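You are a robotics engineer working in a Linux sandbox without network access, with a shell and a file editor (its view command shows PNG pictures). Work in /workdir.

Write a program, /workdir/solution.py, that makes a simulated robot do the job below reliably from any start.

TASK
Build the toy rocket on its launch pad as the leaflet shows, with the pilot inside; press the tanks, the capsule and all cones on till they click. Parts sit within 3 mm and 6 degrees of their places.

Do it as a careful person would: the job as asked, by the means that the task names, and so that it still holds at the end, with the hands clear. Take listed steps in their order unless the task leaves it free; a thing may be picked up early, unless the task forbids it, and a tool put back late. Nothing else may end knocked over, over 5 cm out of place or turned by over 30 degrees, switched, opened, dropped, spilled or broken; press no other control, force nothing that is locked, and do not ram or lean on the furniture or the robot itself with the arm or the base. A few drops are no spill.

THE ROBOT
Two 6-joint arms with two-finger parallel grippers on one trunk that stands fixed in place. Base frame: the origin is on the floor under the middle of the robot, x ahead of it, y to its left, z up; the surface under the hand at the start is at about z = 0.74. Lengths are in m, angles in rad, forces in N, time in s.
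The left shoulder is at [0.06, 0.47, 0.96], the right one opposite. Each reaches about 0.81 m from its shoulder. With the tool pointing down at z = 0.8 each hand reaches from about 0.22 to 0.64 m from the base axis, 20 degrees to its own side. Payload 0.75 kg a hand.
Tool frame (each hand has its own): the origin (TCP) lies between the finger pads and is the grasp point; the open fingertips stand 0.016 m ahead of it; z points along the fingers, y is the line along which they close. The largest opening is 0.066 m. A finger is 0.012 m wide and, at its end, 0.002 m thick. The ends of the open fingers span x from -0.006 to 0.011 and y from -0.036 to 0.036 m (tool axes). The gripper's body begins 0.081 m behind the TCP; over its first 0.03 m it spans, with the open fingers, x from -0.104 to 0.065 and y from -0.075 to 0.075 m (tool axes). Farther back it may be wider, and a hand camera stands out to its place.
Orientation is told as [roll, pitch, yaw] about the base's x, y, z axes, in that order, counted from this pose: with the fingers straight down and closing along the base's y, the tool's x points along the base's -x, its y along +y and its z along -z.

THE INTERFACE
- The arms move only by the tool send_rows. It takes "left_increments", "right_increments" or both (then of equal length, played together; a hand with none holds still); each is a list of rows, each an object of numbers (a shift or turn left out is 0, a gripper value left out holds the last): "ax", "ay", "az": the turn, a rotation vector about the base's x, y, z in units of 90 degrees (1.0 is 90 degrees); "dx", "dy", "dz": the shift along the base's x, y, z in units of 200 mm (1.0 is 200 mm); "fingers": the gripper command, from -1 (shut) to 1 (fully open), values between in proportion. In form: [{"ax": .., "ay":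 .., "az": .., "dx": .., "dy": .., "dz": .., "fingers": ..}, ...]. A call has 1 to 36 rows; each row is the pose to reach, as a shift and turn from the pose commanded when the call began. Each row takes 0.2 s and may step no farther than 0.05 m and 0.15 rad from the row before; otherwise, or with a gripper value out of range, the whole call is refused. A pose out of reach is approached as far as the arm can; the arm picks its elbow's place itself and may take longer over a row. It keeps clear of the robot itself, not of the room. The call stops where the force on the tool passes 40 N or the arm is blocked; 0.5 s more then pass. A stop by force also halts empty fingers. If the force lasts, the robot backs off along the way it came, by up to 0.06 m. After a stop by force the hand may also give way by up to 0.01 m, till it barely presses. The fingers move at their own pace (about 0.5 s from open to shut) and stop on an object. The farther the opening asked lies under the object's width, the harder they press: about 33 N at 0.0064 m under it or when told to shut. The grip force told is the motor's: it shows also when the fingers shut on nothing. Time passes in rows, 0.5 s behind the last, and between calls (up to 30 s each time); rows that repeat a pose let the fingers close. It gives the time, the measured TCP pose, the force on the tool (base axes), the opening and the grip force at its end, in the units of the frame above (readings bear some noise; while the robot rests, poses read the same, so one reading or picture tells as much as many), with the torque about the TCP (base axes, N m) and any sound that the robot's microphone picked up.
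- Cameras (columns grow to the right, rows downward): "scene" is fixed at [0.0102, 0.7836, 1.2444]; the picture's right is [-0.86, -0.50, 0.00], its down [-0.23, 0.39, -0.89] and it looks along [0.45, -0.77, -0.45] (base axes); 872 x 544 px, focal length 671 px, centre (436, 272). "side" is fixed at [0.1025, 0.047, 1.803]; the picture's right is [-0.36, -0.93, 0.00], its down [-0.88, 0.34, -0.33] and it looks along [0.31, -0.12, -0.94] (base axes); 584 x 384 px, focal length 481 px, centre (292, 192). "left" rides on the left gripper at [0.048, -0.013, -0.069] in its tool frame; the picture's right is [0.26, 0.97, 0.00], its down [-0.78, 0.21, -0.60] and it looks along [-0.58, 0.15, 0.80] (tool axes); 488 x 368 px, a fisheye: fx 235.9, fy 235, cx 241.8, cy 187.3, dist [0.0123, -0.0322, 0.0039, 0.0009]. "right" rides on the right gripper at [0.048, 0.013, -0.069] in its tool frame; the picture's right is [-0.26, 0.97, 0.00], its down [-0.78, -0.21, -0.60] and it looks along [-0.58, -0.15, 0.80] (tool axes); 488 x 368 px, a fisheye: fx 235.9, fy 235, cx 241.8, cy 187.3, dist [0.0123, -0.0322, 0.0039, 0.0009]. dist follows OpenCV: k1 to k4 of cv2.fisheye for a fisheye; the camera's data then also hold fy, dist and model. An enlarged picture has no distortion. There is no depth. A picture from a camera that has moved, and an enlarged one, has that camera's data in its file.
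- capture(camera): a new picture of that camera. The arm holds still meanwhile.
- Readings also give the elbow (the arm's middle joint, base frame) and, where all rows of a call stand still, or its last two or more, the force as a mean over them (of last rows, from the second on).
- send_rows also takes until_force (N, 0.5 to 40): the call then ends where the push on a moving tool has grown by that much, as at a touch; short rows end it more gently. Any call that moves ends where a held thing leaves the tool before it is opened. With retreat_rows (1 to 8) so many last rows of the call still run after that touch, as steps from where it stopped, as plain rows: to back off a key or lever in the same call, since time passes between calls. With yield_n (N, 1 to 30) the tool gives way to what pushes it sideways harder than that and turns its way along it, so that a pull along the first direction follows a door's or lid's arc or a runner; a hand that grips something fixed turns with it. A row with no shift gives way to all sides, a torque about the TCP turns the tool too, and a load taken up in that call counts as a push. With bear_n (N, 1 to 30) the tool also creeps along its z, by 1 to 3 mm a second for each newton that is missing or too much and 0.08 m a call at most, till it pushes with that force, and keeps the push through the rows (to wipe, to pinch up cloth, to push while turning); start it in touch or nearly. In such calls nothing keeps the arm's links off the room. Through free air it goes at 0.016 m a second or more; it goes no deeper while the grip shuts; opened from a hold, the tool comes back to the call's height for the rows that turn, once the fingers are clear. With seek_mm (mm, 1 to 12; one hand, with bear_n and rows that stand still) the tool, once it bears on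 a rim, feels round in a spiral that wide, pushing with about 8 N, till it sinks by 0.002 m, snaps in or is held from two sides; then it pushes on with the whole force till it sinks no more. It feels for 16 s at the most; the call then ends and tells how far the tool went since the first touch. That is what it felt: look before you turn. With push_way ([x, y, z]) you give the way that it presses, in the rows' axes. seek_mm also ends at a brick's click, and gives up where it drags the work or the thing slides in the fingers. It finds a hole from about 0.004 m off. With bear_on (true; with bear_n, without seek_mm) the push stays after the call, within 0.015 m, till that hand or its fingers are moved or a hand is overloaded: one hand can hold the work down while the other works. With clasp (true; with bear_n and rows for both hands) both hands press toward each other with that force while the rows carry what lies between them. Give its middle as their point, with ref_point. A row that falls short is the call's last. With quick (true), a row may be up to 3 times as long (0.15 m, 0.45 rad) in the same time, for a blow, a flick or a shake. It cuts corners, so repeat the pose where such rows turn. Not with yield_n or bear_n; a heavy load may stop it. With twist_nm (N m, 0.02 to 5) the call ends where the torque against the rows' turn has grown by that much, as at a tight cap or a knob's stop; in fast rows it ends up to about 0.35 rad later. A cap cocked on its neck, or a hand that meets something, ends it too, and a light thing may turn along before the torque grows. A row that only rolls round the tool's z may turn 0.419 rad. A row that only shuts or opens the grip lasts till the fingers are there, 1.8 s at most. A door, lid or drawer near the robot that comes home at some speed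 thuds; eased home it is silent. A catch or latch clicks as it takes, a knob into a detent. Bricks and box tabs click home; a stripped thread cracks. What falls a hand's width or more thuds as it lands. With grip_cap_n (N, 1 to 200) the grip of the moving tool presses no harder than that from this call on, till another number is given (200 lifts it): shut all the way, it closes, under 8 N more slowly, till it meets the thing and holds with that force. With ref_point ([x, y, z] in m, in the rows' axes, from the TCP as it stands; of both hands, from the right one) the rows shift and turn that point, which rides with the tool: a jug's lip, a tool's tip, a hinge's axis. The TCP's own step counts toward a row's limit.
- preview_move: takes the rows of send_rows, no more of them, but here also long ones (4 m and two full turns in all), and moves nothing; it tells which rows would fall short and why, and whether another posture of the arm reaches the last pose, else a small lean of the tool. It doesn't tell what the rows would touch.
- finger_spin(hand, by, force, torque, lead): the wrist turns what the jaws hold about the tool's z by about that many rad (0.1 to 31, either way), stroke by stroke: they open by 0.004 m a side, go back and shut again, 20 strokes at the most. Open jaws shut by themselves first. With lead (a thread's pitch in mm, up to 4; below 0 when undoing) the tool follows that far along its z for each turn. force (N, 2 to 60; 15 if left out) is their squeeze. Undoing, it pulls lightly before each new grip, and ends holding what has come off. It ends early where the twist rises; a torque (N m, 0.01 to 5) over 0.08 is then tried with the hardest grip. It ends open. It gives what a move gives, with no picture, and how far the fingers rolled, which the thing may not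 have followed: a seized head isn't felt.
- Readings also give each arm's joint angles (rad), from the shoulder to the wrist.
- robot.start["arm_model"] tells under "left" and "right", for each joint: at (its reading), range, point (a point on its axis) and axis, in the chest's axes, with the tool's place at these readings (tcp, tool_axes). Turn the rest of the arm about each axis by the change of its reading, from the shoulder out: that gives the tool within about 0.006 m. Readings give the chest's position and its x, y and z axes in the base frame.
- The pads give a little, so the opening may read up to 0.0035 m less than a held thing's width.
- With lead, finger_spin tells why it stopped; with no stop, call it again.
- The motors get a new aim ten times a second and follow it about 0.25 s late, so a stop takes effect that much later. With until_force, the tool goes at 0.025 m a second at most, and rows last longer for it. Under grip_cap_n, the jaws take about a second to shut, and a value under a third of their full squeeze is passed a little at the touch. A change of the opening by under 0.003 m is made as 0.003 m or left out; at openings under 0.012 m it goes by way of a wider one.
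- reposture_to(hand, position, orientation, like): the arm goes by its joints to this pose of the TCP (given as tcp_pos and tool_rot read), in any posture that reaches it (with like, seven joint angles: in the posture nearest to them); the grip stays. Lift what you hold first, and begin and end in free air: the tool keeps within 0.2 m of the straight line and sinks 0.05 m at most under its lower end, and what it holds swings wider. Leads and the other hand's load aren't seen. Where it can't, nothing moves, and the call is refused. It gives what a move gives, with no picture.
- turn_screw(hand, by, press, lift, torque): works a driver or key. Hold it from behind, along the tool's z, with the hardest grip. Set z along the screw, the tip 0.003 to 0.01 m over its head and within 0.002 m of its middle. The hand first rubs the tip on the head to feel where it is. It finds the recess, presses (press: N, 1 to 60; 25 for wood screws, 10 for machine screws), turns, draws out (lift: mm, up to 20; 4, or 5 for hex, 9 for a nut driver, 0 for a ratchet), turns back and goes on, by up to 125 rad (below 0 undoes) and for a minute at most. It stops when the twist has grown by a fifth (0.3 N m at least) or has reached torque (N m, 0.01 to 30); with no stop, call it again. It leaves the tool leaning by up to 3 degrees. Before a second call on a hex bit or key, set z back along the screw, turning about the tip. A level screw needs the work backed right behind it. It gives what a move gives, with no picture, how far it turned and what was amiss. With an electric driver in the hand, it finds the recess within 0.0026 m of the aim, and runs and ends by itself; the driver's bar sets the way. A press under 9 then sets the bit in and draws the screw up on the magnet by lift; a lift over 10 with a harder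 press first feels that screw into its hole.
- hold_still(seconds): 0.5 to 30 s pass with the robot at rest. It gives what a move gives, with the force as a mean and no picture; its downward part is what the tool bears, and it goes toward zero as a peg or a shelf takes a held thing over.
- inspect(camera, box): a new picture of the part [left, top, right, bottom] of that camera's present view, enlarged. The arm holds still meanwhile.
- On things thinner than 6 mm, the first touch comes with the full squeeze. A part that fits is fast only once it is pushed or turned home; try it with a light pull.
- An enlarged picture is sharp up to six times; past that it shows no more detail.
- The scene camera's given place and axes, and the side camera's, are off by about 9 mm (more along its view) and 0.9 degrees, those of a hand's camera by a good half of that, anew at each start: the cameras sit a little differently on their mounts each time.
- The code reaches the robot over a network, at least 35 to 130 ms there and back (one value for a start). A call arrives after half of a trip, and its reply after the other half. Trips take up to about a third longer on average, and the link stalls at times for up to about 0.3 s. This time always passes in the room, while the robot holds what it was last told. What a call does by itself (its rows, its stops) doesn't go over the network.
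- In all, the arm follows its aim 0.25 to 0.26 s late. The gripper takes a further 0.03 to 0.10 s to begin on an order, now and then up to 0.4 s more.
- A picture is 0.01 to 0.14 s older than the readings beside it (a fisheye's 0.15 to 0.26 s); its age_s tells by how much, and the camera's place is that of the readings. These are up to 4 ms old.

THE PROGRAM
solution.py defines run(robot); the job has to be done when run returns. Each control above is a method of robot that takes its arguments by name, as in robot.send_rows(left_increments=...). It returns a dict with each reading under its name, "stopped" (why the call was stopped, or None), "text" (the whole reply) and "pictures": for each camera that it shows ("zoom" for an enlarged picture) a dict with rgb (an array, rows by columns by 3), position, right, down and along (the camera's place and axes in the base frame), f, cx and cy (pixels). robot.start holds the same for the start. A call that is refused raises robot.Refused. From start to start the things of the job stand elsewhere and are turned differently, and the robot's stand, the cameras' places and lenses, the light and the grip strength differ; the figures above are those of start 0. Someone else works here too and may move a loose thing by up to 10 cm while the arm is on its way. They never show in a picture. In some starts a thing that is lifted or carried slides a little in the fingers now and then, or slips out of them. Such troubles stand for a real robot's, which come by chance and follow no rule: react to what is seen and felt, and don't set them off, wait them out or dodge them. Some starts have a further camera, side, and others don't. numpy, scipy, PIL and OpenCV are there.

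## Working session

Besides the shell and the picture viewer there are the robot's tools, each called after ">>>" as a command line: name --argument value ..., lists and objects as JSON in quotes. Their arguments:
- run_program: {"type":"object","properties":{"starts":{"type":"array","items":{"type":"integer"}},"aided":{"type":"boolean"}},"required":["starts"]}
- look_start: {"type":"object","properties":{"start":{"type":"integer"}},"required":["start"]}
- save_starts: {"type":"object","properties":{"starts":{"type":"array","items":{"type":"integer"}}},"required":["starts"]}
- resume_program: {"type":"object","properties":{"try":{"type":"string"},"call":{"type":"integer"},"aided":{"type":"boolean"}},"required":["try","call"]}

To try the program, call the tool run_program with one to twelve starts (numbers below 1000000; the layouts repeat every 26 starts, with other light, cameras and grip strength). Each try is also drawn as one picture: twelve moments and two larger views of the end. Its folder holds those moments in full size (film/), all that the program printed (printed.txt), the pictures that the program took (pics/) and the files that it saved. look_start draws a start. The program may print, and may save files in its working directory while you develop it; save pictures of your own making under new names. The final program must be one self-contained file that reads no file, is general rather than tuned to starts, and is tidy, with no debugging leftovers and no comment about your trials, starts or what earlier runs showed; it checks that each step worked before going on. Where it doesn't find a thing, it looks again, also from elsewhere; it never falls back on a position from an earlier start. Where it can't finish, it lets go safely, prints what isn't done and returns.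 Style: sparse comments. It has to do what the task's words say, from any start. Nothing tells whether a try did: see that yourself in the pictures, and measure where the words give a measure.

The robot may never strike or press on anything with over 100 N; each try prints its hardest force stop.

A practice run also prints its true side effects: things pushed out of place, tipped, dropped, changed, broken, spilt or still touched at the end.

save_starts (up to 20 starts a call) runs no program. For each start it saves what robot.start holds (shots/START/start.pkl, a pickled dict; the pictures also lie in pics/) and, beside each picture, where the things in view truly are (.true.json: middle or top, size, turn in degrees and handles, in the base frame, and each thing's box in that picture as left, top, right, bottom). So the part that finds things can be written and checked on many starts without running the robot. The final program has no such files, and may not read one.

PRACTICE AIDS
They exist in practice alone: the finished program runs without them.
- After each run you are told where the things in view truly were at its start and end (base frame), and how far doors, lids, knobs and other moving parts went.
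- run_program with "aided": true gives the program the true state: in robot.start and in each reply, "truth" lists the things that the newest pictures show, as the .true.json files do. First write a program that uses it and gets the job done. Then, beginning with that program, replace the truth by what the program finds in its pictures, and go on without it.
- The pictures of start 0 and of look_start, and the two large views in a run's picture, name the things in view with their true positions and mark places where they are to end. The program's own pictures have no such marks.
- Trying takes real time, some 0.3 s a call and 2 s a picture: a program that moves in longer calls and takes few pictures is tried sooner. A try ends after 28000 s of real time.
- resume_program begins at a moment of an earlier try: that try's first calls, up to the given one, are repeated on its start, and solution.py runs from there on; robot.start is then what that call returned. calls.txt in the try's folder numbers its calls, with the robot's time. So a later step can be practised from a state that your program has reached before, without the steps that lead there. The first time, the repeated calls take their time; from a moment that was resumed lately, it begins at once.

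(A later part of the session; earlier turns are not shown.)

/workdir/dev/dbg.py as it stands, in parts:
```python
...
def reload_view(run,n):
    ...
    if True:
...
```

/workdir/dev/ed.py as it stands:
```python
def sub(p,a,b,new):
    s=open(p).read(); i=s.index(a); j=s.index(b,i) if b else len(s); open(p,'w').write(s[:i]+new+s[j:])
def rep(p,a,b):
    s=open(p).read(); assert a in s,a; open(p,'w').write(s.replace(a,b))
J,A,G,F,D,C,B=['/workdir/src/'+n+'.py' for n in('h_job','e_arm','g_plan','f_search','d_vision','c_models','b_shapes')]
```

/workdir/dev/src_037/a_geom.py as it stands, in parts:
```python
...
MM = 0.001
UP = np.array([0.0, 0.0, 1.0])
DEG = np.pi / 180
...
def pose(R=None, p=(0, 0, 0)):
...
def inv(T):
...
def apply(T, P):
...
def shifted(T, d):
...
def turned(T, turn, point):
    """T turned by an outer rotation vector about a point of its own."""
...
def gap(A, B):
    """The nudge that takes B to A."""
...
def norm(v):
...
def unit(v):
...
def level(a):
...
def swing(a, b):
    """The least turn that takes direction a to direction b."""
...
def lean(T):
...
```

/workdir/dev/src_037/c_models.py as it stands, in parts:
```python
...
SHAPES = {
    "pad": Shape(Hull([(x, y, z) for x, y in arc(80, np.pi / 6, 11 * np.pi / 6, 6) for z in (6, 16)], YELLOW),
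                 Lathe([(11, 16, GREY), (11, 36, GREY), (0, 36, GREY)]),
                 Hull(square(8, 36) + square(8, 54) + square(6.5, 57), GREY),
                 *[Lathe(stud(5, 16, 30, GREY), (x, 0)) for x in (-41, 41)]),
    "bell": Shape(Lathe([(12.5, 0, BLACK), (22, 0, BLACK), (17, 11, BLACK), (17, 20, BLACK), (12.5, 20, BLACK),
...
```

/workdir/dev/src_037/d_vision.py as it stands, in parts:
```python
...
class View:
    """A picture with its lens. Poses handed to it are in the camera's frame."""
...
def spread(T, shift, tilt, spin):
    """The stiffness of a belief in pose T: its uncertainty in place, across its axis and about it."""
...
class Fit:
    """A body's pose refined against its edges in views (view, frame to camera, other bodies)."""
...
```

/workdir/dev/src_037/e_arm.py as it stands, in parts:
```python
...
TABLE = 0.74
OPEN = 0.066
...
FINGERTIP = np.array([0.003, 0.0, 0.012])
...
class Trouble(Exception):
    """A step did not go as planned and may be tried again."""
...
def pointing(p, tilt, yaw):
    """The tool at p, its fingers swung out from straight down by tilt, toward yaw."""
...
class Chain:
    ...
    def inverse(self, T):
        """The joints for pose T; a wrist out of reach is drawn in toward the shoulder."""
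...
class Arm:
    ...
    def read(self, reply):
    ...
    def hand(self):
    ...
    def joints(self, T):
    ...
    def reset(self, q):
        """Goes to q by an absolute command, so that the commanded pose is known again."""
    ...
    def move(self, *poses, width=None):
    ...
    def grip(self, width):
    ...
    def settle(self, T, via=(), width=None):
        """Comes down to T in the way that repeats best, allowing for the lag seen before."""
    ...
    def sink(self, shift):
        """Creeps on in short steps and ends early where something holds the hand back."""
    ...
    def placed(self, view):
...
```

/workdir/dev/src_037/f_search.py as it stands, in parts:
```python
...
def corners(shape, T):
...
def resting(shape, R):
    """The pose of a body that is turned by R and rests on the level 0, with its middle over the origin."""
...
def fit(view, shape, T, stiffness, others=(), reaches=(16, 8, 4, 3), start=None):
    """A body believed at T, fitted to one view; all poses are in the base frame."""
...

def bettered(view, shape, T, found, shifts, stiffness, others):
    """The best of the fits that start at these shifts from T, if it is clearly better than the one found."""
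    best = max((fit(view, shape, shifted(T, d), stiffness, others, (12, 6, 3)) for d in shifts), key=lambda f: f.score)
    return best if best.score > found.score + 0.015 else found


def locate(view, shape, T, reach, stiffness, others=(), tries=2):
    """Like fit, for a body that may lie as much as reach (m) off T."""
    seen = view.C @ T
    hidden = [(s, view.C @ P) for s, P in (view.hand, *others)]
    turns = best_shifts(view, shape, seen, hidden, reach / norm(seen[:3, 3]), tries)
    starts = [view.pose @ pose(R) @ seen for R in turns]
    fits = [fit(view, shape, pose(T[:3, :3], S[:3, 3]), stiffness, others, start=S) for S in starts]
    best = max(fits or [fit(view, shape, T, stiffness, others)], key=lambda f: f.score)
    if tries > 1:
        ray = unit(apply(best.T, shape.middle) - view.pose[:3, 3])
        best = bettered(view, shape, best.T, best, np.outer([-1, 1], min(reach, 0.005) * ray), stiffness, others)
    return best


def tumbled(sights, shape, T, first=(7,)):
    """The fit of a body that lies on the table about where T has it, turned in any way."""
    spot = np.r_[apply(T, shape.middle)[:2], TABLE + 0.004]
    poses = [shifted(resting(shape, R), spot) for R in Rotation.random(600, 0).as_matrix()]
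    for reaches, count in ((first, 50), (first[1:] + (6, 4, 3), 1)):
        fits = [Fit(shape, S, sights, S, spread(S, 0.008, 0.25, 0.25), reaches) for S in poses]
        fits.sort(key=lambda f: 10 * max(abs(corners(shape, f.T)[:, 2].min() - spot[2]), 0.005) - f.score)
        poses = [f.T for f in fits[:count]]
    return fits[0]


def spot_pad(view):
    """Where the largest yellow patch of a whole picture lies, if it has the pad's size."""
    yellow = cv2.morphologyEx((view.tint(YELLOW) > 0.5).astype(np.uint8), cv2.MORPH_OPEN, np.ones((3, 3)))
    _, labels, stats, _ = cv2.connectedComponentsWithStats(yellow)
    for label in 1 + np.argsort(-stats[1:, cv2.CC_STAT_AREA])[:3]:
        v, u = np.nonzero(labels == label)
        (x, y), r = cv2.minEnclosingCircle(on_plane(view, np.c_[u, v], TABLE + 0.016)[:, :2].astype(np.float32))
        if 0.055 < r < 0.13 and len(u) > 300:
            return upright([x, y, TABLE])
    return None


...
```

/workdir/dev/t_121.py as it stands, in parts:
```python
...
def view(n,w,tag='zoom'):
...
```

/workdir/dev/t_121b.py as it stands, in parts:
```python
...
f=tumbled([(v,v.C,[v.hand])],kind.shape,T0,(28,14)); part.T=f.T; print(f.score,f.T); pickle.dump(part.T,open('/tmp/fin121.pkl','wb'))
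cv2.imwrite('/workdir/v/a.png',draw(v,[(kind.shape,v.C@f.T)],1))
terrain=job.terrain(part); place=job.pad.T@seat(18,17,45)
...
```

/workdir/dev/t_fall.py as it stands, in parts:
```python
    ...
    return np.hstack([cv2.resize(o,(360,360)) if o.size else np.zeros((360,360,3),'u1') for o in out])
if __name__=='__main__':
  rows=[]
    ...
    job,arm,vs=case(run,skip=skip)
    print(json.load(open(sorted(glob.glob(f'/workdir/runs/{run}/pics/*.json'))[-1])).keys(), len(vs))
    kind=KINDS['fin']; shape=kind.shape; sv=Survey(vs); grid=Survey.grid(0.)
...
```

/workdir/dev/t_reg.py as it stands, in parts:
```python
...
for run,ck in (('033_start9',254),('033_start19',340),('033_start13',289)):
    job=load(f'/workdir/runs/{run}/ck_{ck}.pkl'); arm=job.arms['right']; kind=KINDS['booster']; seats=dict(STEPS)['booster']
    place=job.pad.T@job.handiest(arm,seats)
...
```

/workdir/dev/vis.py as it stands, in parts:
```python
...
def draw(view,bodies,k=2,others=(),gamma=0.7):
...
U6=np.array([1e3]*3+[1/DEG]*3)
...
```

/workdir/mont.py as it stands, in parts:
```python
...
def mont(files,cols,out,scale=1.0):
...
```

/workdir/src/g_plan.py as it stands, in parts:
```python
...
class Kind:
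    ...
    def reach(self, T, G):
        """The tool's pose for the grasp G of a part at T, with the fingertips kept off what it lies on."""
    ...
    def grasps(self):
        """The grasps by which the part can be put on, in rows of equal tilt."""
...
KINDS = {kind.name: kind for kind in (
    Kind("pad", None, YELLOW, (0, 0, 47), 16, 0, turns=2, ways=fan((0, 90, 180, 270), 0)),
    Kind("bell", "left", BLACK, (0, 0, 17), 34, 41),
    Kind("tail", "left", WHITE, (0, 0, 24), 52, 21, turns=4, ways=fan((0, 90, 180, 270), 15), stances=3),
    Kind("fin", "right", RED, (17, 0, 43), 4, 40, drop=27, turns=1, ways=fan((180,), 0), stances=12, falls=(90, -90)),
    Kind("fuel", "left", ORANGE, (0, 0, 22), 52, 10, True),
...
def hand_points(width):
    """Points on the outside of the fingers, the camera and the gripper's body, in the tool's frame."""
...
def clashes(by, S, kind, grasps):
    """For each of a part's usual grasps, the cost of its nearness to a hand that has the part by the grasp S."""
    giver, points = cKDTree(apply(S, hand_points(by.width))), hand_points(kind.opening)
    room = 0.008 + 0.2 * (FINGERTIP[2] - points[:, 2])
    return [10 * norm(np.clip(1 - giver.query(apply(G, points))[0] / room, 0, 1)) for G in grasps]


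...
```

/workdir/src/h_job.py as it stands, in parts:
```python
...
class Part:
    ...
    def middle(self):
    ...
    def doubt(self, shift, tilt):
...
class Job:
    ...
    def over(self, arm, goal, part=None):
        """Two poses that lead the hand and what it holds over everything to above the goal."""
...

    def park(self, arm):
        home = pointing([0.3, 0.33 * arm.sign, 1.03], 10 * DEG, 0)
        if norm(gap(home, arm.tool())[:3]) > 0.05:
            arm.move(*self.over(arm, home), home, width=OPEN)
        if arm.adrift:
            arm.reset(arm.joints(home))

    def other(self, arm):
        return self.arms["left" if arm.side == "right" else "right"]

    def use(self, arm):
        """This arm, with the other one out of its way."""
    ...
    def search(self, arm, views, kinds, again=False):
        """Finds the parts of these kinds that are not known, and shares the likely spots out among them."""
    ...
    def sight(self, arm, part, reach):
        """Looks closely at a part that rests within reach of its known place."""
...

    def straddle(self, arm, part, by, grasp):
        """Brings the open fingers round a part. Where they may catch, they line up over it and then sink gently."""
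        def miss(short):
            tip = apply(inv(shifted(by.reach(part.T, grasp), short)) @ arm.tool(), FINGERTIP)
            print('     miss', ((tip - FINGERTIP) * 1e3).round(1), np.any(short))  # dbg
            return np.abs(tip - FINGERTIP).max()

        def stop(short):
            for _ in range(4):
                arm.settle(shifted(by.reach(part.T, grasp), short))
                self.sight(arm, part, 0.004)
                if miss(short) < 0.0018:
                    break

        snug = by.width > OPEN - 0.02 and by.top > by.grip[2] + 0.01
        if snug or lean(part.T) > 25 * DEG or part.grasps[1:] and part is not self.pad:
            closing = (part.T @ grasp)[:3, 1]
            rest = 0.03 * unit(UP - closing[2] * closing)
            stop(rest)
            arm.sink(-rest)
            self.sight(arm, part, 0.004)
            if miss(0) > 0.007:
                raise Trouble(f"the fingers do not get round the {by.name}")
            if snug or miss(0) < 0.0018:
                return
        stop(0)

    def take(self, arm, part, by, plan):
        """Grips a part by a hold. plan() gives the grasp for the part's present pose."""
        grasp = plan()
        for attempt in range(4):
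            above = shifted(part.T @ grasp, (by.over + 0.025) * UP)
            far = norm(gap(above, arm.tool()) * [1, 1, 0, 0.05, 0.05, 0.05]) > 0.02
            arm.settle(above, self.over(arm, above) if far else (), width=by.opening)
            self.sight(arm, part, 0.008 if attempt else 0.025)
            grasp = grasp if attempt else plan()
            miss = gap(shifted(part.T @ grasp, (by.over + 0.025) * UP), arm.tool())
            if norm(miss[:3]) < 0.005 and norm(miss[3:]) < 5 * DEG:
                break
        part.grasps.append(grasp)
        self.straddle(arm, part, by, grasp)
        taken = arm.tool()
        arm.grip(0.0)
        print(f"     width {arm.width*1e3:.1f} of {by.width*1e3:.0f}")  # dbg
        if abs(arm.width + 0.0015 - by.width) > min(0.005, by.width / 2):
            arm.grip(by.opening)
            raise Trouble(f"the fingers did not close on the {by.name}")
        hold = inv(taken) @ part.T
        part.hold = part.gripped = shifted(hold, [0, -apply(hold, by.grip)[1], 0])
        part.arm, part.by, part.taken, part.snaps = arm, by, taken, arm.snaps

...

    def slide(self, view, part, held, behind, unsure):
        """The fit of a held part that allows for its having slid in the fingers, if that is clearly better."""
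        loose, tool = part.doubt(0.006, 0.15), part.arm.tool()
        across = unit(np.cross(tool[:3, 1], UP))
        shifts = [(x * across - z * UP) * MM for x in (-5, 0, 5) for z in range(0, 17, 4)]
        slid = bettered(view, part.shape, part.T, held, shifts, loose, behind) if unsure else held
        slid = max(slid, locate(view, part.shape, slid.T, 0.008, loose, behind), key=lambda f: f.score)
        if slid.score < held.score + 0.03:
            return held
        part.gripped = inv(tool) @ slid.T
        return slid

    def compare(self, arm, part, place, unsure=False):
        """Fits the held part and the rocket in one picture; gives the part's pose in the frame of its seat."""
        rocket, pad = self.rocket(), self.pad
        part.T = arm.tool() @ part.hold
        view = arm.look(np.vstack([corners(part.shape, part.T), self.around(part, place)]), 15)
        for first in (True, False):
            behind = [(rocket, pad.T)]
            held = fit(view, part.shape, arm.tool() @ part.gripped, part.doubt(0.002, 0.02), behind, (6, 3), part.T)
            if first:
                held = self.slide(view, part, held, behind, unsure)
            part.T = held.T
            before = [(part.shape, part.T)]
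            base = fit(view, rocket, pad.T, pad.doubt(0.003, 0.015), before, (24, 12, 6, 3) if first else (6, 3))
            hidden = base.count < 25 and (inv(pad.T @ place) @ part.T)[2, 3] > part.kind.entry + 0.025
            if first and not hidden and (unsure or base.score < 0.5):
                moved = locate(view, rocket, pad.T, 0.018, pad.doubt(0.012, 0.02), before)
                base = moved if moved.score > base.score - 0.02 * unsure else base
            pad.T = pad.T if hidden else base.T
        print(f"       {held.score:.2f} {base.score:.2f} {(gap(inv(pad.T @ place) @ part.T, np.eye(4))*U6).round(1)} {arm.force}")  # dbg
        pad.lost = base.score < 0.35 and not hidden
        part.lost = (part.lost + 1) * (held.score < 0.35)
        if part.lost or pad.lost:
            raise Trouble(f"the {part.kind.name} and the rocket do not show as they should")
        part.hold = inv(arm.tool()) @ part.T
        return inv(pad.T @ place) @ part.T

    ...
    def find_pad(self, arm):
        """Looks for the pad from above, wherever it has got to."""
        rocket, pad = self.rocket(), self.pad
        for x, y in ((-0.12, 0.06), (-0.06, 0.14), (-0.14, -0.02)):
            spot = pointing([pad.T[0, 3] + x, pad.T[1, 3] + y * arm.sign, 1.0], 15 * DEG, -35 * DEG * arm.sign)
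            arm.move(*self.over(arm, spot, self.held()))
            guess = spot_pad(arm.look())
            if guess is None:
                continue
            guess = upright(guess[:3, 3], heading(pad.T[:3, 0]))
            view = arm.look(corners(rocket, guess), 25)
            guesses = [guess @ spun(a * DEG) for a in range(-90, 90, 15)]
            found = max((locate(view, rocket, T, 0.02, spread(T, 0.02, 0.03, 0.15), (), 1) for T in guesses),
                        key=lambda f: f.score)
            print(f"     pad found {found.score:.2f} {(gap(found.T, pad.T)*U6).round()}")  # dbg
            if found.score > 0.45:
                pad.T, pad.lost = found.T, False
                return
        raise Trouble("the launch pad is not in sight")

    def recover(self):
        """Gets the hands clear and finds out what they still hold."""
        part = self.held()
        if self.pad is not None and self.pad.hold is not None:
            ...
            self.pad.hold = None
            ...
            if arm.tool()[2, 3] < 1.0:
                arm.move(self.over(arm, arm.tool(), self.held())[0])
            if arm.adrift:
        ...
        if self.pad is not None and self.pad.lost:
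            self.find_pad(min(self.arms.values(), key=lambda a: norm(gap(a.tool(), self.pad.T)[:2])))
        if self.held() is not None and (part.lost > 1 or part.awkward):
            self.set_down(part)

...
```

```bash
cd /workdir/dev; cp -r ../src src_041; cat > /tmp/x.py <<'E'
from ed import *
sub(F,'def bettered','def locate','''def bettered(view, shape, found, guesses, stiffness, others):
    """The best of the fits that start at these poses, if it is clearly better than the one found."""
    best = max((fit(view, shape, T, stiffness, others, (12, 6, 3)) for T in guesses), key=lambda f: f.score)
    return best if best.score > found.score + 0.015 else found


''')
rep(F,'''        ray = unit(apply(best.T, shape.middle) - view.pose[:3, 3])
        best = bettered(view, shape, best.T, best, np.outer([-1, 1], min(reach, 0.005) * ray), stiffness, others)
''','''        ray = min(reach, 0.005) * unit(apply(best.T, shape.middle) - view.pose[:3, 3])
        best = bettered(view, shape, best, [shifted(best.T, d) for d in (-ray, ray)], stiffness, others)
''')
sub(F,'def tumbled','def spot_pad','''def undersides(shape):
    """The directions in a body that may point down when it lies at rest."""
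    faces = ConvexHull(shape.corners).equations
    feet = shape.middle - faces[:, :3] * (faces @ [*shape.middle, 1])[:, None]
    return faces[(feet @ faces[:, :3].T + faces[:, 3]).max(1) < 0.3 * MM, :3]


def tumbled(sights, shape, T, first=(7,)):
    """The fit of a body that lies on the table about where T has it, on any of its sides."""
    spot, downs = np.r_[apply(T, shape.middle)[:2], TABLE + 0.004], undersides(shape)

    def unlikely(f):
        askew = np.arccos(min((downs @ -f.T[2, :3]).max(), 1))
        return 10 * max(abs(corners(shape, f.T)[:, 2].min() - spot[2]), 0.005) + 0.4 * max(askew, 0.25) - f.score

    turns = [R @ swing(downs[(downs @ -R[2]).argmax()], -R[2]) for R in Rotation.random(600, 0).as_matrix()]
    poses = [shifted(resting(shape, R), spot) for R in turns]
    for reaches, count in ((first, 50), (first[1:] + (6, 4, 3), 1)):
        fits = sorted((Fit(shape, S, sights, S, spread(S, 0.008, 0.25, 0.25), reaches) for S in poses), key=unlikely)
        poses = [f.T for f in fits[:count]]
    return fits[0]


''')
sub(J,'    def slide(','    def compare(','''    def slide(self, view, part, held, behind, unsure):
        """The fit of a held part that allows for its having slid or turned in the fingers, if clearly better."""
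        loose, tool = part.doubt(0.006, 0.15), part.arm.tool()
        across = unit(np.cross(tool[:3, 1], UP))
        guesses = [shifted(part.T, (x * across - z * UP) * MM) for x in (-5, 0, 5) for z in range(0, 17, 4)]
        if held.score < 0.55:
            axes = [tool[:3, 1]] + [part.T[:3, 2]] * (not part.kind.round)
            guesses += [turned(part.T, a * axis, part.by.grip) for axis in axes for a in (-0.3, -0.15, 0.15, 0.3)]
        slid = bettered(view, part.shape, held, guesses, loose, behind) if unsure else held
        slid = max(slid, locate(view, part.shape, slid.T, 0.008, loose, behind), key=lambda f: f.score)
        if slid.score < held.score + 0.03:
            return held
        part.gripped = inv(tool) @ slid.T
        return slid

''')
sub(J,'    def park(','    def other(','''    def load(self, arm):
        return next((p for p in self.loose if p.hold is not None and p.arm is arm), None)

    def park(self, arm):
        home, load = pointing([0.3, 0.33 * arm.sign, 1.03], 10 * DEG, 0), self.load(arm)
        if norm(gap(home, arm.tool())[:3]) > 0.05:
            arm.move(*self.over(arm, home, load), home, width=None if load else OPEN)
        if arm.adrift:
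            arm.reset(arm.joints(home))

''')
rep(J,"arm.move(*self.over(arm, spot, self.held()))","arm.move(*self.over(arm, spot))")
rep(J,"arm.move(self.over(arm, arm.tool(), self.held())[0])","arm.move(self.over(arm, arm.tool(), self.load(arm))[0])")
rep(J,"""            self.find_pad(min(self.arms.values(), key=lambda a: norm(gap(a.tool(), self.pad.T)[:2])))
""","""            empty = [arm for arm in self.arms.values() if self.load(arm) is None]
            self.find_pad(self.use(min(empty, key=lambda arm: norm(gap(arm.tool(), self.pad.T)[:2]))))
""")
sub(J,'    def straddle(','    def take(','''    def straddle(self, arm, part, by, grasp):
        """Brings the open fingers round a part. Where they may catch, they line up over it and then sink gently."""
        def miss(short):
            return apply(inv(shifted(by.reach(part.T, grasp), short)) @ arm.tool(), FINGERTIP) - FINGERTIP

        def stop(short):
            for _ in range(4):
                arm.settle(shifted(by.reach(part.T, grasp), short))
                self.sight(arm, part, 0.004)
                print('     miss', (miss(short) * 1e3).round(1), np.any(short))  # dbg
                if np.abs(miss(short)).max() < 0.0018:
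                    break

        snug = by.width > OPEN - 0.02 and by.top > by.grip[2] + 0.01
        if snug or lean(part.T) > 25 * DEG or part.grasps[1:] and part is not self.pad:
            closing = (part.T @ grasp)[:3, 1]
            rest = 0.03 * unit(UP - closing[2] * closing)
            stop(rest)
            arm.sink(-rest)
            self.sight(arm, part, 0.004)
            print('     sunk', (miss(0) * 1e3).round(1))  # dbg
            if unit(rest) @ arm.tool()[:3, :3] @ miss(0) > 0.007 or snug and np.abs(miss(0)).max() > 0.007:
                raise Trouble(f"the fingers do not get round the {by.name}")
            if snug or np.abs(miss(0)).max() < 0.0018:
                return
        stop(0)

''')
rep(G,"""    giver, points = cKDTree(apply(S, hand_points(by.width))), hand_points(kind.opening)
""","""    giver = cKDTree(apply(S, hand_points(by.width)))
    points = np.unique(np.vstack([hand_points(kind.opening), hand_points(kind.width)]), axis=0)
""")
E
PYTHONPATH=. python /tmp/x.py; grep -n "bettered" ../src/*.py
cat > t_fall6.py <<'E'
from dbg import *
for k in SHAPES:
    d=undersides(SHAPES[k]); print(k,len(d),sorted(set(np.round(np.arccos(np.clip(-d[:,2],-1,1))/DEG/5).astype(int)*5)))
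for run,name,ns in (('034_start19','pilot',(637,639,650,652,663,665)),('041_start22','pilot',(572,583,594,607,609,626,637))):
  for n in ns:
    v,fits,_=reload_view(run,n); shape=SHAPES[name]; T=fits[name]; d=norm((v.C@T)[:3,3])
    for first in ((28,14),(45,25,14)):
        t=time.time(); f=tumbled([(v,v.C,[v.hand])],shape,T,first)
        print(n,round(v.picture['f']/d/1000,1),first,round(time.time()-t),round(f.score,2),round(f.count),apply(f.T,shape.middle).round(3),round(lean(f.T)/DEG),'from',apply(T,shape.middle).round(3))
v,fits,rocket=reload_view('041_start20',369); T=fits['yoke']; shape=SHAPES['yoke']; p=Part(KINDS['yoke'],T)
held=fit(v,shape,T,p.doubt(.002,.02),[(rocket,fits['rocket'])],(6,3))
b=bettered(v,shape,held,[turned(T,a*ax,KINDS['yoke'].grip) for ax in (v.hand[1][:3,1],T[:3,2]) for a in (-.3,-.15,.15,.3)],p.doubt(.006,.15),[(rocket,fits['rocket'])])
print(held.score,b.score,(gap(b.T,T)*U6).round(1))
E
python t_fall6.py | sed 's/np.int64//g'
```

```text
../src/f_search.py:33:def bettered(view, shape, found, guesses, stiffness, others):
../src/f_search.py:49:        best = bettered(view, shape, best, [shifted(best.T, d) for d in (-ray, ray)], stiffness, others)
../src/h_job.py:394:        slid = bettered(view, part.shape, held, guesses, loose, behind) if unsure else held
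pad 16 [0, 145, 150, 180]
bell 44 [0, 105, 180]
tail 164 [0, 90, 150, 180]
fin 10 [35, 90, 130]
fuel 68 [0, 90, 135, 180]
booster 44 [0, 90, 180]
yoke 68 [0, 90, 180]
cone 140 [0, 105, 110, 115, 120, 180]
oxygen 68 [0, 90, 150, 180]
adapter 68 [0, 130, 135, 180]
capsule 68 [0, 90, 135, 180]
pilot 68 [0, 90, 180]
nose 92 [0, 110, 115, 120, 180]
637 5.2 (28, 14) 5 0.61 112 [0.452 0.458 0.758] 157 from [0.452 0.457 0.759]
637 5.2 (45, 25, 14) 8 0.28 131 [0.46 0.46 0.75] 106 from [0.452 0.457 0.759]
639 9.3 (28, 14) 7 0.37 213 [0.467 0.469 0.759] 6 from [0.467 0.47  0.753]
639 9.3 (45, 25, 14) 14 0.37 213 [0.467 0.469 0.759] 6 from [0.467 0.47  0.753]
650 4.2 (28, 14) 5 0.25 128 [0.468 0.469 0.756] 77 from [0.471 0.479 0.739]
650 4.2 (45, 25, 14) 8 0.33 117 [0.471 0.462 0.754] 104 from [0.471 0.479 0.739]
652 9.9 (28, 14) 11 0.23 445 [0.465 0.472 0.744] 94 from [0.463 0.473 0.738]
652 9.9 (45, 25, 14) 17 0.29 460 [0.465 0.47  0.748] 88 from [0.463 0.473 0.738]
663 4.4 (28, 14) 6 0.2 150 [0.473 0.476 0.746] 91 from [0.47  0.477 0.742]
663 4.4 (45, 25, 14) 8 0.38 114 [0.472 0.465 0.75 ] 104 from [0.47  0.477 0.742]
665 9.5 (28, 14) 9 0.29 409 [0.465 0.47  0.746] 94 from [0.463 0.47  0.743]
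665 9.5 (45, 25, 14) 14 0.32 225 [0.465 0.468 0.757] 7 from [0.463 0.47  0.743]
572 5.0 (28, 14) 6 0.36 206 [0.62  0.25  0.753] 7 from [0.613 0.252 0.755]
572 5.0 (45, 25, 14) 9 0.4 195 [0.621 0.25  0.751] 99 from [0.613 0.252 0.755]
583 5.8 (28, 14) 6 0.38 219 [0.618 0.251 0.749] 164 from [0.61  0.253 0.76 ]
583 5.8 (45, 25, 14) 9 0.33 252 [0.61  0.254 0.754] 79 from [0.61  0.253 0.76 ]
594 4.9 (28, 14) 5 0.34 221 [0.608 0.255 0.757] 76 from [0.612 0.253 0.756]
594 4.9 (45, 25, 14) 9 0.39 185 [0.621 0.249 0.749] 100 from [0.612 0.253 0.756]
607 4.9 (28, 14) 6 0.31 198 [0.614 0.252 0.752] 101 from [0.613 0.252 0.756]
607 4.9 (45, 25, 14) 9 0.4 182 [0.622 0.249 0.749] 99 from [0.613 0.252 0.756]
609 8.0 (28, 14) 9 0.31 345 [0.617 0.25  0.753] 93 from [0.616 0.25  0.745]
609 8.0 (45, 25, 14) 15 0.33 331 [0.621 0.248 0.749] 98 from [0.616 0.25  0.745]
626 5.3 (28, 14) 7 0.35 217 [0.619 0.25  0.754] 9 from [0.613 0.252 0.754]
626 5.3 (45, 25, 14) 10 0.39 207 [0.622 0.25  0.749] 98 from [0.613 0.252 0.754]
637 4.6 (28, 14) 6 0.67 206 [0.622 0.249 0.752] 93 from [0.623 0.249 0.75 ]
637 4.6 (45, 25, 14) 9 0.68 207 [0.622 0.249 0.751] 93 from [0.623 0.249 0.75 ]
0.4087797501059783 0.7948308325230137 [-0.1  0.   0.1  0.2  0.5 10.4]
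```

```bash
cd /workdir/dev; cat > t_fall7.py <<'E'
from dbg import *
sys.path.insert(0,'/workdir'); from mont import mont
ims=[]
for run,name,ns in (('034_start19','pilot',(637,650,663)),('041_start22','pilot',(572,583,594,607,626))):
  for n in ns:
    v,fits,_=reload_view(run,n); shape=SHAPES[name]; T=fits[name]
    f=tumbled([(v,v.C,[v.hand])],shape,T,(45,25,14))
    im=draw(v,[(shape,v.C@f.T)],k=1); cv2.putText(im,f'{n} {f.score:.2f}',(5,20),0,.7,(0,255,255),2); ims.append(im)
mont(ims,4,'/workdir/v/a.png',1)
E
python t_fall7.py
```

```text
(no output)
```

View /workdir/v/a.png

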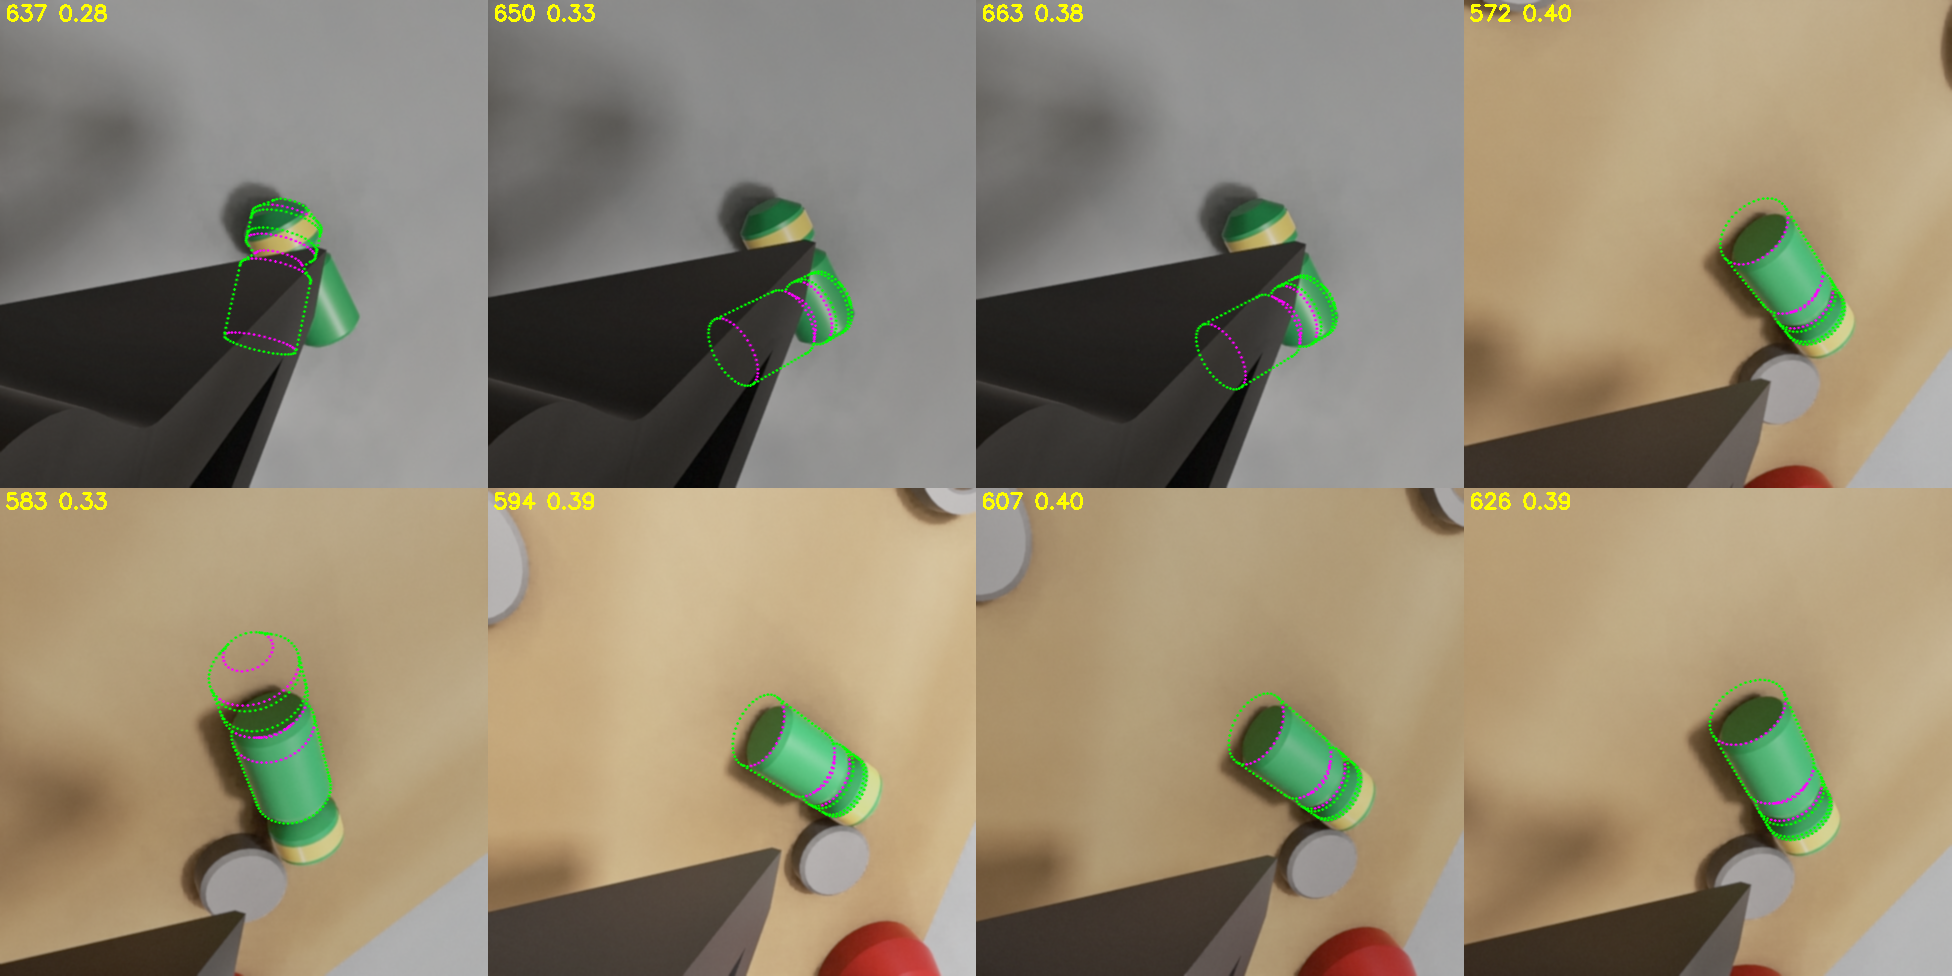

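```bash
cd /workdir/dev; cat > /tmp/x.py <<'E'
from ed import *
rep(F,"""    poses = [shifted(resting(shape, R), spot) for R in turns]
""","""    poses = [shifted(resting(shape, R), spot + k % 3 * 0.005 * level(2.4 * k)) for k, R in enumerate(turns)]
""")
E
PYTHONPATH=. python /tmp/x.py
cat > t_fall8.py <<'E'
from t_fall import *
from multiprocessing import Pool
def tours(run):
    # groups of four whole pictures taken after the first exploration
    fs=sorted((f for f in glob.glob(f'/workdir/runs/{run}/pics/*.json') if 'zoom' not in f),key=lambda f:int(os.path.basename(f).split('_')[0]))
    fs=[f for f in fs if int(os.path.basename(f).split('_')[0])>60]
    return fs
def one(a):
    run,name,n=a
    v,fits,_=reload_view(run,n); shape=SHAPES[name]; T=fits[name]
    t=time.time(); f=tumbled([(v,v.C,[v.hand])],shape,T,(28,14))
    return f'{run} {n} {time.time()-t:.0f}s {f.score:.2f} {f.count:.0f} {apply(f.T,shape.middle).round(3)} {lean(f.T)/DEG:.0f}'
def two(a):
    run,name,side,ck,files=a
    job=load(f'/workdir/runs/{run}/ck_{ck}.pkl'); arm=job.arms[side]; vs=[]
    for f in files:
        pic=json.load(open(f)); pic['rgb']=cv2.imread(f[:-4]+'png')[...,::-1].copy()
        v=View(pic,arm.gain); v.q=arm.chain.inverse(v.told@inv(arm.mount)); v.arm,v.width=arm,OPEN; vs.append(arm.placed(v))
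    kind=KINDS[name]
    for p in job.loose: p.lost=p.kind is kind
    import io,contextlib
    o=io.StringIO(); t=time.time()
    with contextlib.redirect_stdout(o): job.search(arm,vs,[kind],True)
    return f'{run} {os.path.basename(files[0])} {time.time()-t:.0f}s '+str([(p.middle().round(3).tolist(),round(lean(p.T)/DEG)) for p in job.loose if p.kind is kind])+' '+o.getvalue().strip().replace('array','')[:230]
if __name__=='__main__':
    jobs=[]
    for run,name,side,tag in (('041_start22','pilot','left','capsule'),('041_start16','pilot','left','capsule'),('041_start18','pilot','left','capsule'),('034_start19','pilot','left','capsule'),('041_start5','cone','right','yoke'),('034_start13','cone','right','yoke')):
        ck=[int(l.split()[3]) for l in open(f'/workdir/runs/{run}/log.txt') if l.startswith('== '+tag)][-1]
        P=load(f'/workdir/runs/{run}/ck_{ck}.pkl')
        first=max(int(os.path.basename(f).split('_')[0]) for f in glob.glob(f'/workdir/runs/{run}/pics/*zoom.json') if int(os.path.basename(f).split('_')[0])<=ck+20)
        fs=[f for f in tours(run) if f.endswith(side+'.json') and int(os.path.basename(f).split('_')[0])>ck+20]
        for k in range(0,min(len(fs)-3,8),4): jobs.append((run,name,side,ck,fs[k:k+4]))
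    with Pool(6) as p:
        for r in p.map(one,[('041_start22','pilot',n) for n in (572,583,594,607,609,626)]+[('034_start19','pilot',n) for n in (637,650,663)]): print(r)
        for r in p.map(two,jobs): print(r)
E
nproc; OMP_NUM_THREADS=1 OPENBLAS_NUM_THREADS=1 python t_fall8.py; grep -h "fallen" ../runs/041_start{16,18,5}/log.txt | sed 's/array//g' | cut -c1-200
```

```text
2
041_start22 572 15s 0.68 198 [0.624 0.249 0.752] 92
041_start22 583 19s 0.43 230 [0.622 0.25  0.75 ] 89
041_start22 594 17s 0.68 189 [0.624 0.249 0.752] 92
041_start22 607 17s 0.67 194 [0.624 0.248 0.752] 92
041_start22 609 23s 0.63 334 [0.623 0.248 0.751] 92
041_start22 626 18s 0.67 206 [0.624 0.249 0.752] 92
034_start19 637 11s 0.64 157 [0.459 0.468 0.746] 91
034_start19 650 10s 0.53 43 [0.47  0.458 0.755] 95
034_start19 663 9s 0.56 40 [0.471 0.46  0.753] 86
041_start22 609_left.json 75s [([0.613, 0.252, 0.761], 174)] fallen [(0.41, ([0.612, 0.246, 0.761]), 0), (0.58, ([0.613, 0.252, 0.761]), 174), (0.57, ([0.613, 0.252, 0.762]), 170), (0.57, ([0.621, 0.248, 0.75 ]), 109)]
041_start22 621_left.json 74s [([0.61, 0.25, 0.759], 158)] fallen [(0.41, ([0.612, 0.246, 0.761]), 0), (0.56, ([0.613, 0.252, 0.761]), 178), (0.58, ([0.611, 0.25 , 0.76 ]), 166), (0.56, ([0.614, 0.252, 0.759]), 171)]
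041_start16 675_left.json 75s [([0.545, 0.186, 0.759], 166)] fallen [(0.5, ([0.537, 0.186, 0.761]), 0), (0.58, ([0.545, 0.186, 0.758]), 164), (0.58, ([0.545, 0.186, 0.76 ]), 166), (0.3, ([0.508, 0.17 , 0.76 ]), 165)]
041_start16 693_left.json 74s [([0.545, 0.185, 0.757], 166)] fallen [(0.4, ([0.54 , 0.186, 0.761]), 0), (0.57, ([0.545, 0.185, 0.757]), 167), (0.58, ([0.545, 0.186, 0.759]), 166), (0.57, ([0.545, 0.185, 0.757]), 164)]
041_start18 631_left.json 67s [([0.559, 0.202, 0.756], 149)] fallen [(0.52, ([0.555, 0.201, 0.761]), 0), (0.71, ([0.558, 0.202, 0.759]), 158), (0.74, ([0.557, 0.203, 0.759]), 156), (0.58, ([0.558, 0.194, 0.751]), 101)]
034_start19 678_left.json 34s [([0.462, 0.46, 0.761], 153)] fallen [(0.49, ([0.462, 0.456, 0.761]), 0), (0.6, ([0.462, 0.461, 0.76 ]), 153), (0.58, ([0.462, 0.461, 0.76 ]), 152)]
034_start19 692_left.json 30s [([0.462, 0.46, 0.759], 154)] fallen [(0.49, ([0.462, 0.456, 0.761]), 0), (0.62, ([0.463, 0.461, 0.757]), 157), (0.6, ([0.463, 0.46 , 0.758]), 157)]
041_start5 455_right.json 34s [([0.533, -0.345, 0.761], 15), ([0.422, -0.428, 0.754], 114)] fallen [(0.72, ([ 0.534, -0.345,  0.76 ]), 0), (0.67, ([ 0.423, -0.435,  0.76 ]), 0), (0.48, ([ 0.42 , -0.414,  0.76 ]), 0), (0.16, ([ 0.54 , -0.366,  0.76 ]), 0), (0.39, ([ 0.528, -0.324,  0.76 ]), 0), (0.68, ([ 0.534, -0.347,  0
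034_start13 418_right.json 34s [([0.288, -0.408, 0.747], 111)] fallen [(0.62, ([ 0.294, -0.405,  0.76 ]), 0), (0.26, ([ 0.51 , -0.429,  0.76 ]), 0), (0.27, ([ 0.489, -0.426,  0.76 ]), 0), (0.24, ([ 0.315, -0.402,  0.76 ]), 0), (0.71, ([ 0.288, -0.408,  0.747]), 112), (0.4, ([ 0.513, -0.426,  
034_start13 476_right.json 0s [] fallen []
     fallen [(0.64, ([0.366, 0.378, 0.755]), 0), (0.27, ([0.255, 0.207, 0.755]), 0), (0.3, ([0.357, 0.357, 0.755]), 0), (0.29, ([0.243, 0.186, 0.755]), 0), (0.64, ([0.365, 0.377, 0.753]), 11), (0.65, 
     fallen [(0.66, ([ 0.561, -0.321,  0.763]), 0), (0.35, ([ 0.249, -0.228,  0.763]), 0), (0.23, ([ 0.267, -0.267,  0.763]), 0), (0.4, ([ 0.249, -0.204,  0.763]), 0), (0.68, ([ 0.56 , -0.317,  0.765]
     fallen [(0.58, ([0.6  , 0.381, 0.766]), 0), (0.33, ([0.609, 0.402, 0.766]), 0), (0.26, ([0.621, 0.375, 0.766]), 0), (0.19, ([0.489, 0.099, 0.766]), 0), (0.59, ([0.597, 0.382, 0.768]), 3), (0.59, 
     fallen [(0.5, ([0.537, 0.186, 0.761]), 0), (0.6, ([0.544, 0.186, 0.757]), 141), (0.6, ([0.544, 0.184, 0.759]), 156), (0.26, ([0.516, 0.174, 0.747]), 96)]
     fallen [(0.4, ([0.54 , 0.186, 0.761]), 0), (0.59, ([0.545, 0.184, 0.757]), 156), (0.59, ([0.544, 0.186, 0.757]), 143), (0.47, ([0.552, 0.182, 0.749]), 55)]
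     fallen [(0.34, ([0.543, 0.186, 0.761]), 0), (0.56, ([0.546, 0.186, 0.756]), 153), (0.58, ([0.546, 0.186, 0.757]), 156), (0.27, ([0.517, 0.175, 0.748]), 88)]
     fallen [(0.75, ([0.594, 0.267, 0.766]), 0), (0.32, ([0.573, 0.264, 0.766]), 0), (0.18, ([0.615, 0.27 , 0.766]), 0), (0.73, ([0.592, 0.265, 0.767]), 1), (0.74, ([0.592, 0.265, 0.767]), 1), (0.74, 
     fallen [(0.71, ([0.45 , 0.3  , 0.772]), 0), (0.29, ([0.372, 0.3  , 0.772]), 0), (0.3, ([0.372, 0.27 , 0.772]), 0), (0.3, ([0.372, 0.327, 0.772]), 0), (0.73, ([0.448, 0.3  , 0.767]), 168), (0.73, 
     fallen [(0.69, ([ 0.471, -0.357,  0.76 ]), 0), (0.26, ([ 0.468, -0.336,  0.76 ]), 0), (0.2, ([ 0.471, -0.378,  0.76 ]), 0), (0.73, ([ 0.471, -0.357,  0.759]), 11), (0.72, ([ 0.471, -0.357,  0.759
     fallen [(0.52, ([0.555, 0.201, 0.761]), 0), (0.72, ([0.558, 0.201, 0.757]), 145), (0.75, ([0.558, 0.202, 0.757]), 147), (0.56, ([0.557, 0.186, 0.748]), 131)]
     fallen [(0.63, ([0.621, 0.513, 0.755]), 0), (0.34, ([0.339, 0.294, 0.755]), 0), (0.33, ([0.717, 0.489, 0.755]), 0), (0.32, ([0.327, 0.273, 0.755]), 0), (0.63, ([0.621, 0.514, 0.754]), 12), (0.56,
     fallen [(0.67, ([ 0.423, -0.435,  0.76 ]), 0), (0.48, ([ 0.42 , -0.414,  0.76 ]), 0), (0.3, ([ 0.423, -0.456,  0.76 ]), 0), (0.71, ([ 0.422, -0.428,  0.755]), 119), (0.7, ([ 0.422, -0.428,  0.754
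```

```bash
cd /workdir/dev; cat > /tmp/x.py <<'E'
from ed import *
sub(F,'def undersides','def spot_pad','''def undersides(shape):
    """The directions in a body that are likely to point down once it has come to rest."""
    faces = ConvexHull(shape.corners).equations
    heights = -faces @ [*shape.middle, 1]
    feet = shape.middle + faces[:, :3] * heights[:, None]
    steady = (feet @ faces[:, :3].T + faces[:, 3]).max(1) < 0.3 * MM
    return faces[steady & ((heights < 1.8 * heights.min()) | (faces[:, 2] < -0.99)), :3]


def tumbled(sights, shape, T, first=(7,)):
    """The fit of a body that lies on the table about where T has it, turned in any way."""
    spot, downs, poses = np.r_[apply(T, shape.middle)[:2], TABLE + 0.004], undersides(shape), []
    for k, R in enumerate(Rotation.random(600, 0).as_matrix()):
        R = R @ swing(downs[(downs @ -R[2]).argmax()], -R[2]) if k % 4 else R
        poses.append(shifted(resting(shape, R), spot + k % 3 * 0.005 * level(2.4 * k)))

    def unlikely(f):
        afloat = abs(corners(shape, f.T)[:, 2].min() - spot[2])
        askew = np.arccos(np.clip((downs @ -f.T[2, :3]).max(), np.cos(0.6), np.cos(0.25)))
        return 10 * max(afloat, 0.005) + 0.4 * askew - f.score

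    for reaches, count in ((first, 50), (first[1:] + (6, 4, 3), 1)):
        fits = sorted((Fit(shape, S, sights, S, spread(S, 0.008, 0.25, 0.25), reaches) for S in poses), key=unlikely)
        poses = [f.T for f in fits[:count]]
    return fits[0]


''')
E
PYTHONPATH=. python /tmp/x.py
python - <<'E' | sed 's/np.int64//g'
from dbg import *
for k in SHAPES:
    d=undersides(SHAPES[k]); print(k,len(d),sorted(set(np.round(np.arccos(np.clip(-d[:,2],-1,1))/DEG/5).astype(int)*5)))
E
python - <<'E'
s=open('t_fall8.py').read()
s=s.replace("('034_start13','cone','right','yoke'))","('040_start0','fin','right','tail'),('040_start10','fin','right','tail'),('040_start3','fin','right','tail'),('040_start2','fin','right','tail'),('040_start21','fin','right','tail'))").replace("Pool(6)","Pool(2)").replace("min(len(fs)-3,8)","min(len(fs)-3,4)").replace("[:230]","[:0]")
open('t_fall8.py','w').write(s)
E
OMP_NUM_THREADS=1 OPENBLAS_NUM_THREADS=1 python t_fall8.py; for s in 0 10 3 2 21; do grep -m1 -A2 -h "spare" ../runs/040_start$s/log.txt | grep spare | cut -c1-150; done
```

```text
pad 16 [0, 145, 150, 180]
bell 20 [0, 180]
tail 164 [0, 90, 150, 180]
fin 4 [90]
fuel 68 [0, 90, 135, 180]
booster 34 [0, 90]
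yoke 48 [0, 180]
cone 140 [0, 105, 110, 115, 120, 180]
oxygen 68 [0, 90, 150, 180]
adapter 68 [0, 130, 135, 180]
capsule 68 [0, 90, 135, 180]
pilot 58 [0, 90]
nose 92 [0, 110, 115, 120, 180]
041_start22 572 5s 0.68 198 [0.624 0.249 0.752] 92
041_start22 583 5s 0.43 231 [0.622 0.25  0.75 ] 89
041_start22 594 5s 0.68 193 [0.624 0.249 0.752] 93
041_start22 607 5s 0.67 194 [0.624 0.248 0.752] 92
041_start22 609 6s 0.63 334 [0.623 0.248 0.751] 92
041_start22 626 5s 0.67 206 [0.624 0.249 0.752] 92
034_start19 637 4s 0.64 155 [0.459 0.468 0.746] 91
034_start19 650 4s 0.53 43 [0.47  0.458 0.755] 95
034_start19 663 4s 0.56 40 [0.471 0.46  0.753] 86
041_start22 609_left.json 19s [([0.621, 0.248, 0.751], 111)] 
041_start16 675_left.json 19s [([0.546, 0.184, 0.744], 0)] 
041_start18 631_left.json 17s [([0.558, 0.194, 0.752], 103)] 
034_start19 678_left.json 8s [([0.462, 0.461, 0.759], 152)] 
041_start5 455_right.json 24s [([0.533, -0.345, 0.761], 15), ([0.422, -0.428, 0.754], 114)] 
040_start0 155_right.json 53s [([0.36, -0.284, 0.765], 94), ([0.429, -0.281, 0.777], 1), ([0.399, -0.409, 0.777], 1), ([0.45, -0.4, 0.777], 1)] 
040_start10 158_right.json 49s [([0.449, -0.373, 0.774], 0), ([0.475, -0.14, 0.743], 92), ([0.5, -0.383, 0.776], 1), ([0.522, -0.265, 0.776], 1)] 
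040_start3 164_right.json 55s [([0.329, -0.361, 0.759], 92), ([0.293, -0.406, 0.776], 1), ([0.377, -0.306, 0.778], 1), ([0.328, -0.291, 0.777], 1)] 
040_start2 152_right.json 53s [([0.47, -0.358, 0.776], 3), ([0.412, -0.232, 0.747], 87), ([0.522, -0.358, 0.775], 1), ([0.516, -0.237, 0.776], 0)] 
040_start21 160_right.json 63s [([0.371, -0.404, 0.777], 0), ([0.397, -0.366, 0.749], 92), ([0.38, -0.285, 0.777], 1), ([0.431, -0.29, 0.777], 2)] 
     spare 0.3 0.004 usual 161.9 [[0.019, 0.97, 0.243, 0.4], [0.018, -0.244, 0.97, -0.262], [1.0, -0.014, -0.022, 0.745]]
     spare 10.0 0.04 usual 543.7 [[-0.39, -0.028, 0.92, 0.455], [0.92, 0.02, 0.39, -0.172], [-0.03, 0.999, 0.018, 0.743]]
     spare 2.3 0.023 usual 166.2 [[-0.835, 0.523, 0.17, 0.342], [0.167, -0.053, 0.984, -0.395], [0.524, 0.85, -0.044, 0.749]]
     spare 6.3 0.023 usual 244.7 [[-0.926, 0.173, 0.335, 0.422], [-0.341, -0.004, -0.94, -0.196], [-0.162, -0.985, 0.062, 0.748]]
     spare 0.4 0.004 usual 94.9 [[0.015, 0.993, 0.114, 0.371], [0.08, -0.115, 0.99, -0.399], [0.997, -0.006, -0.081, 0.751]]
```

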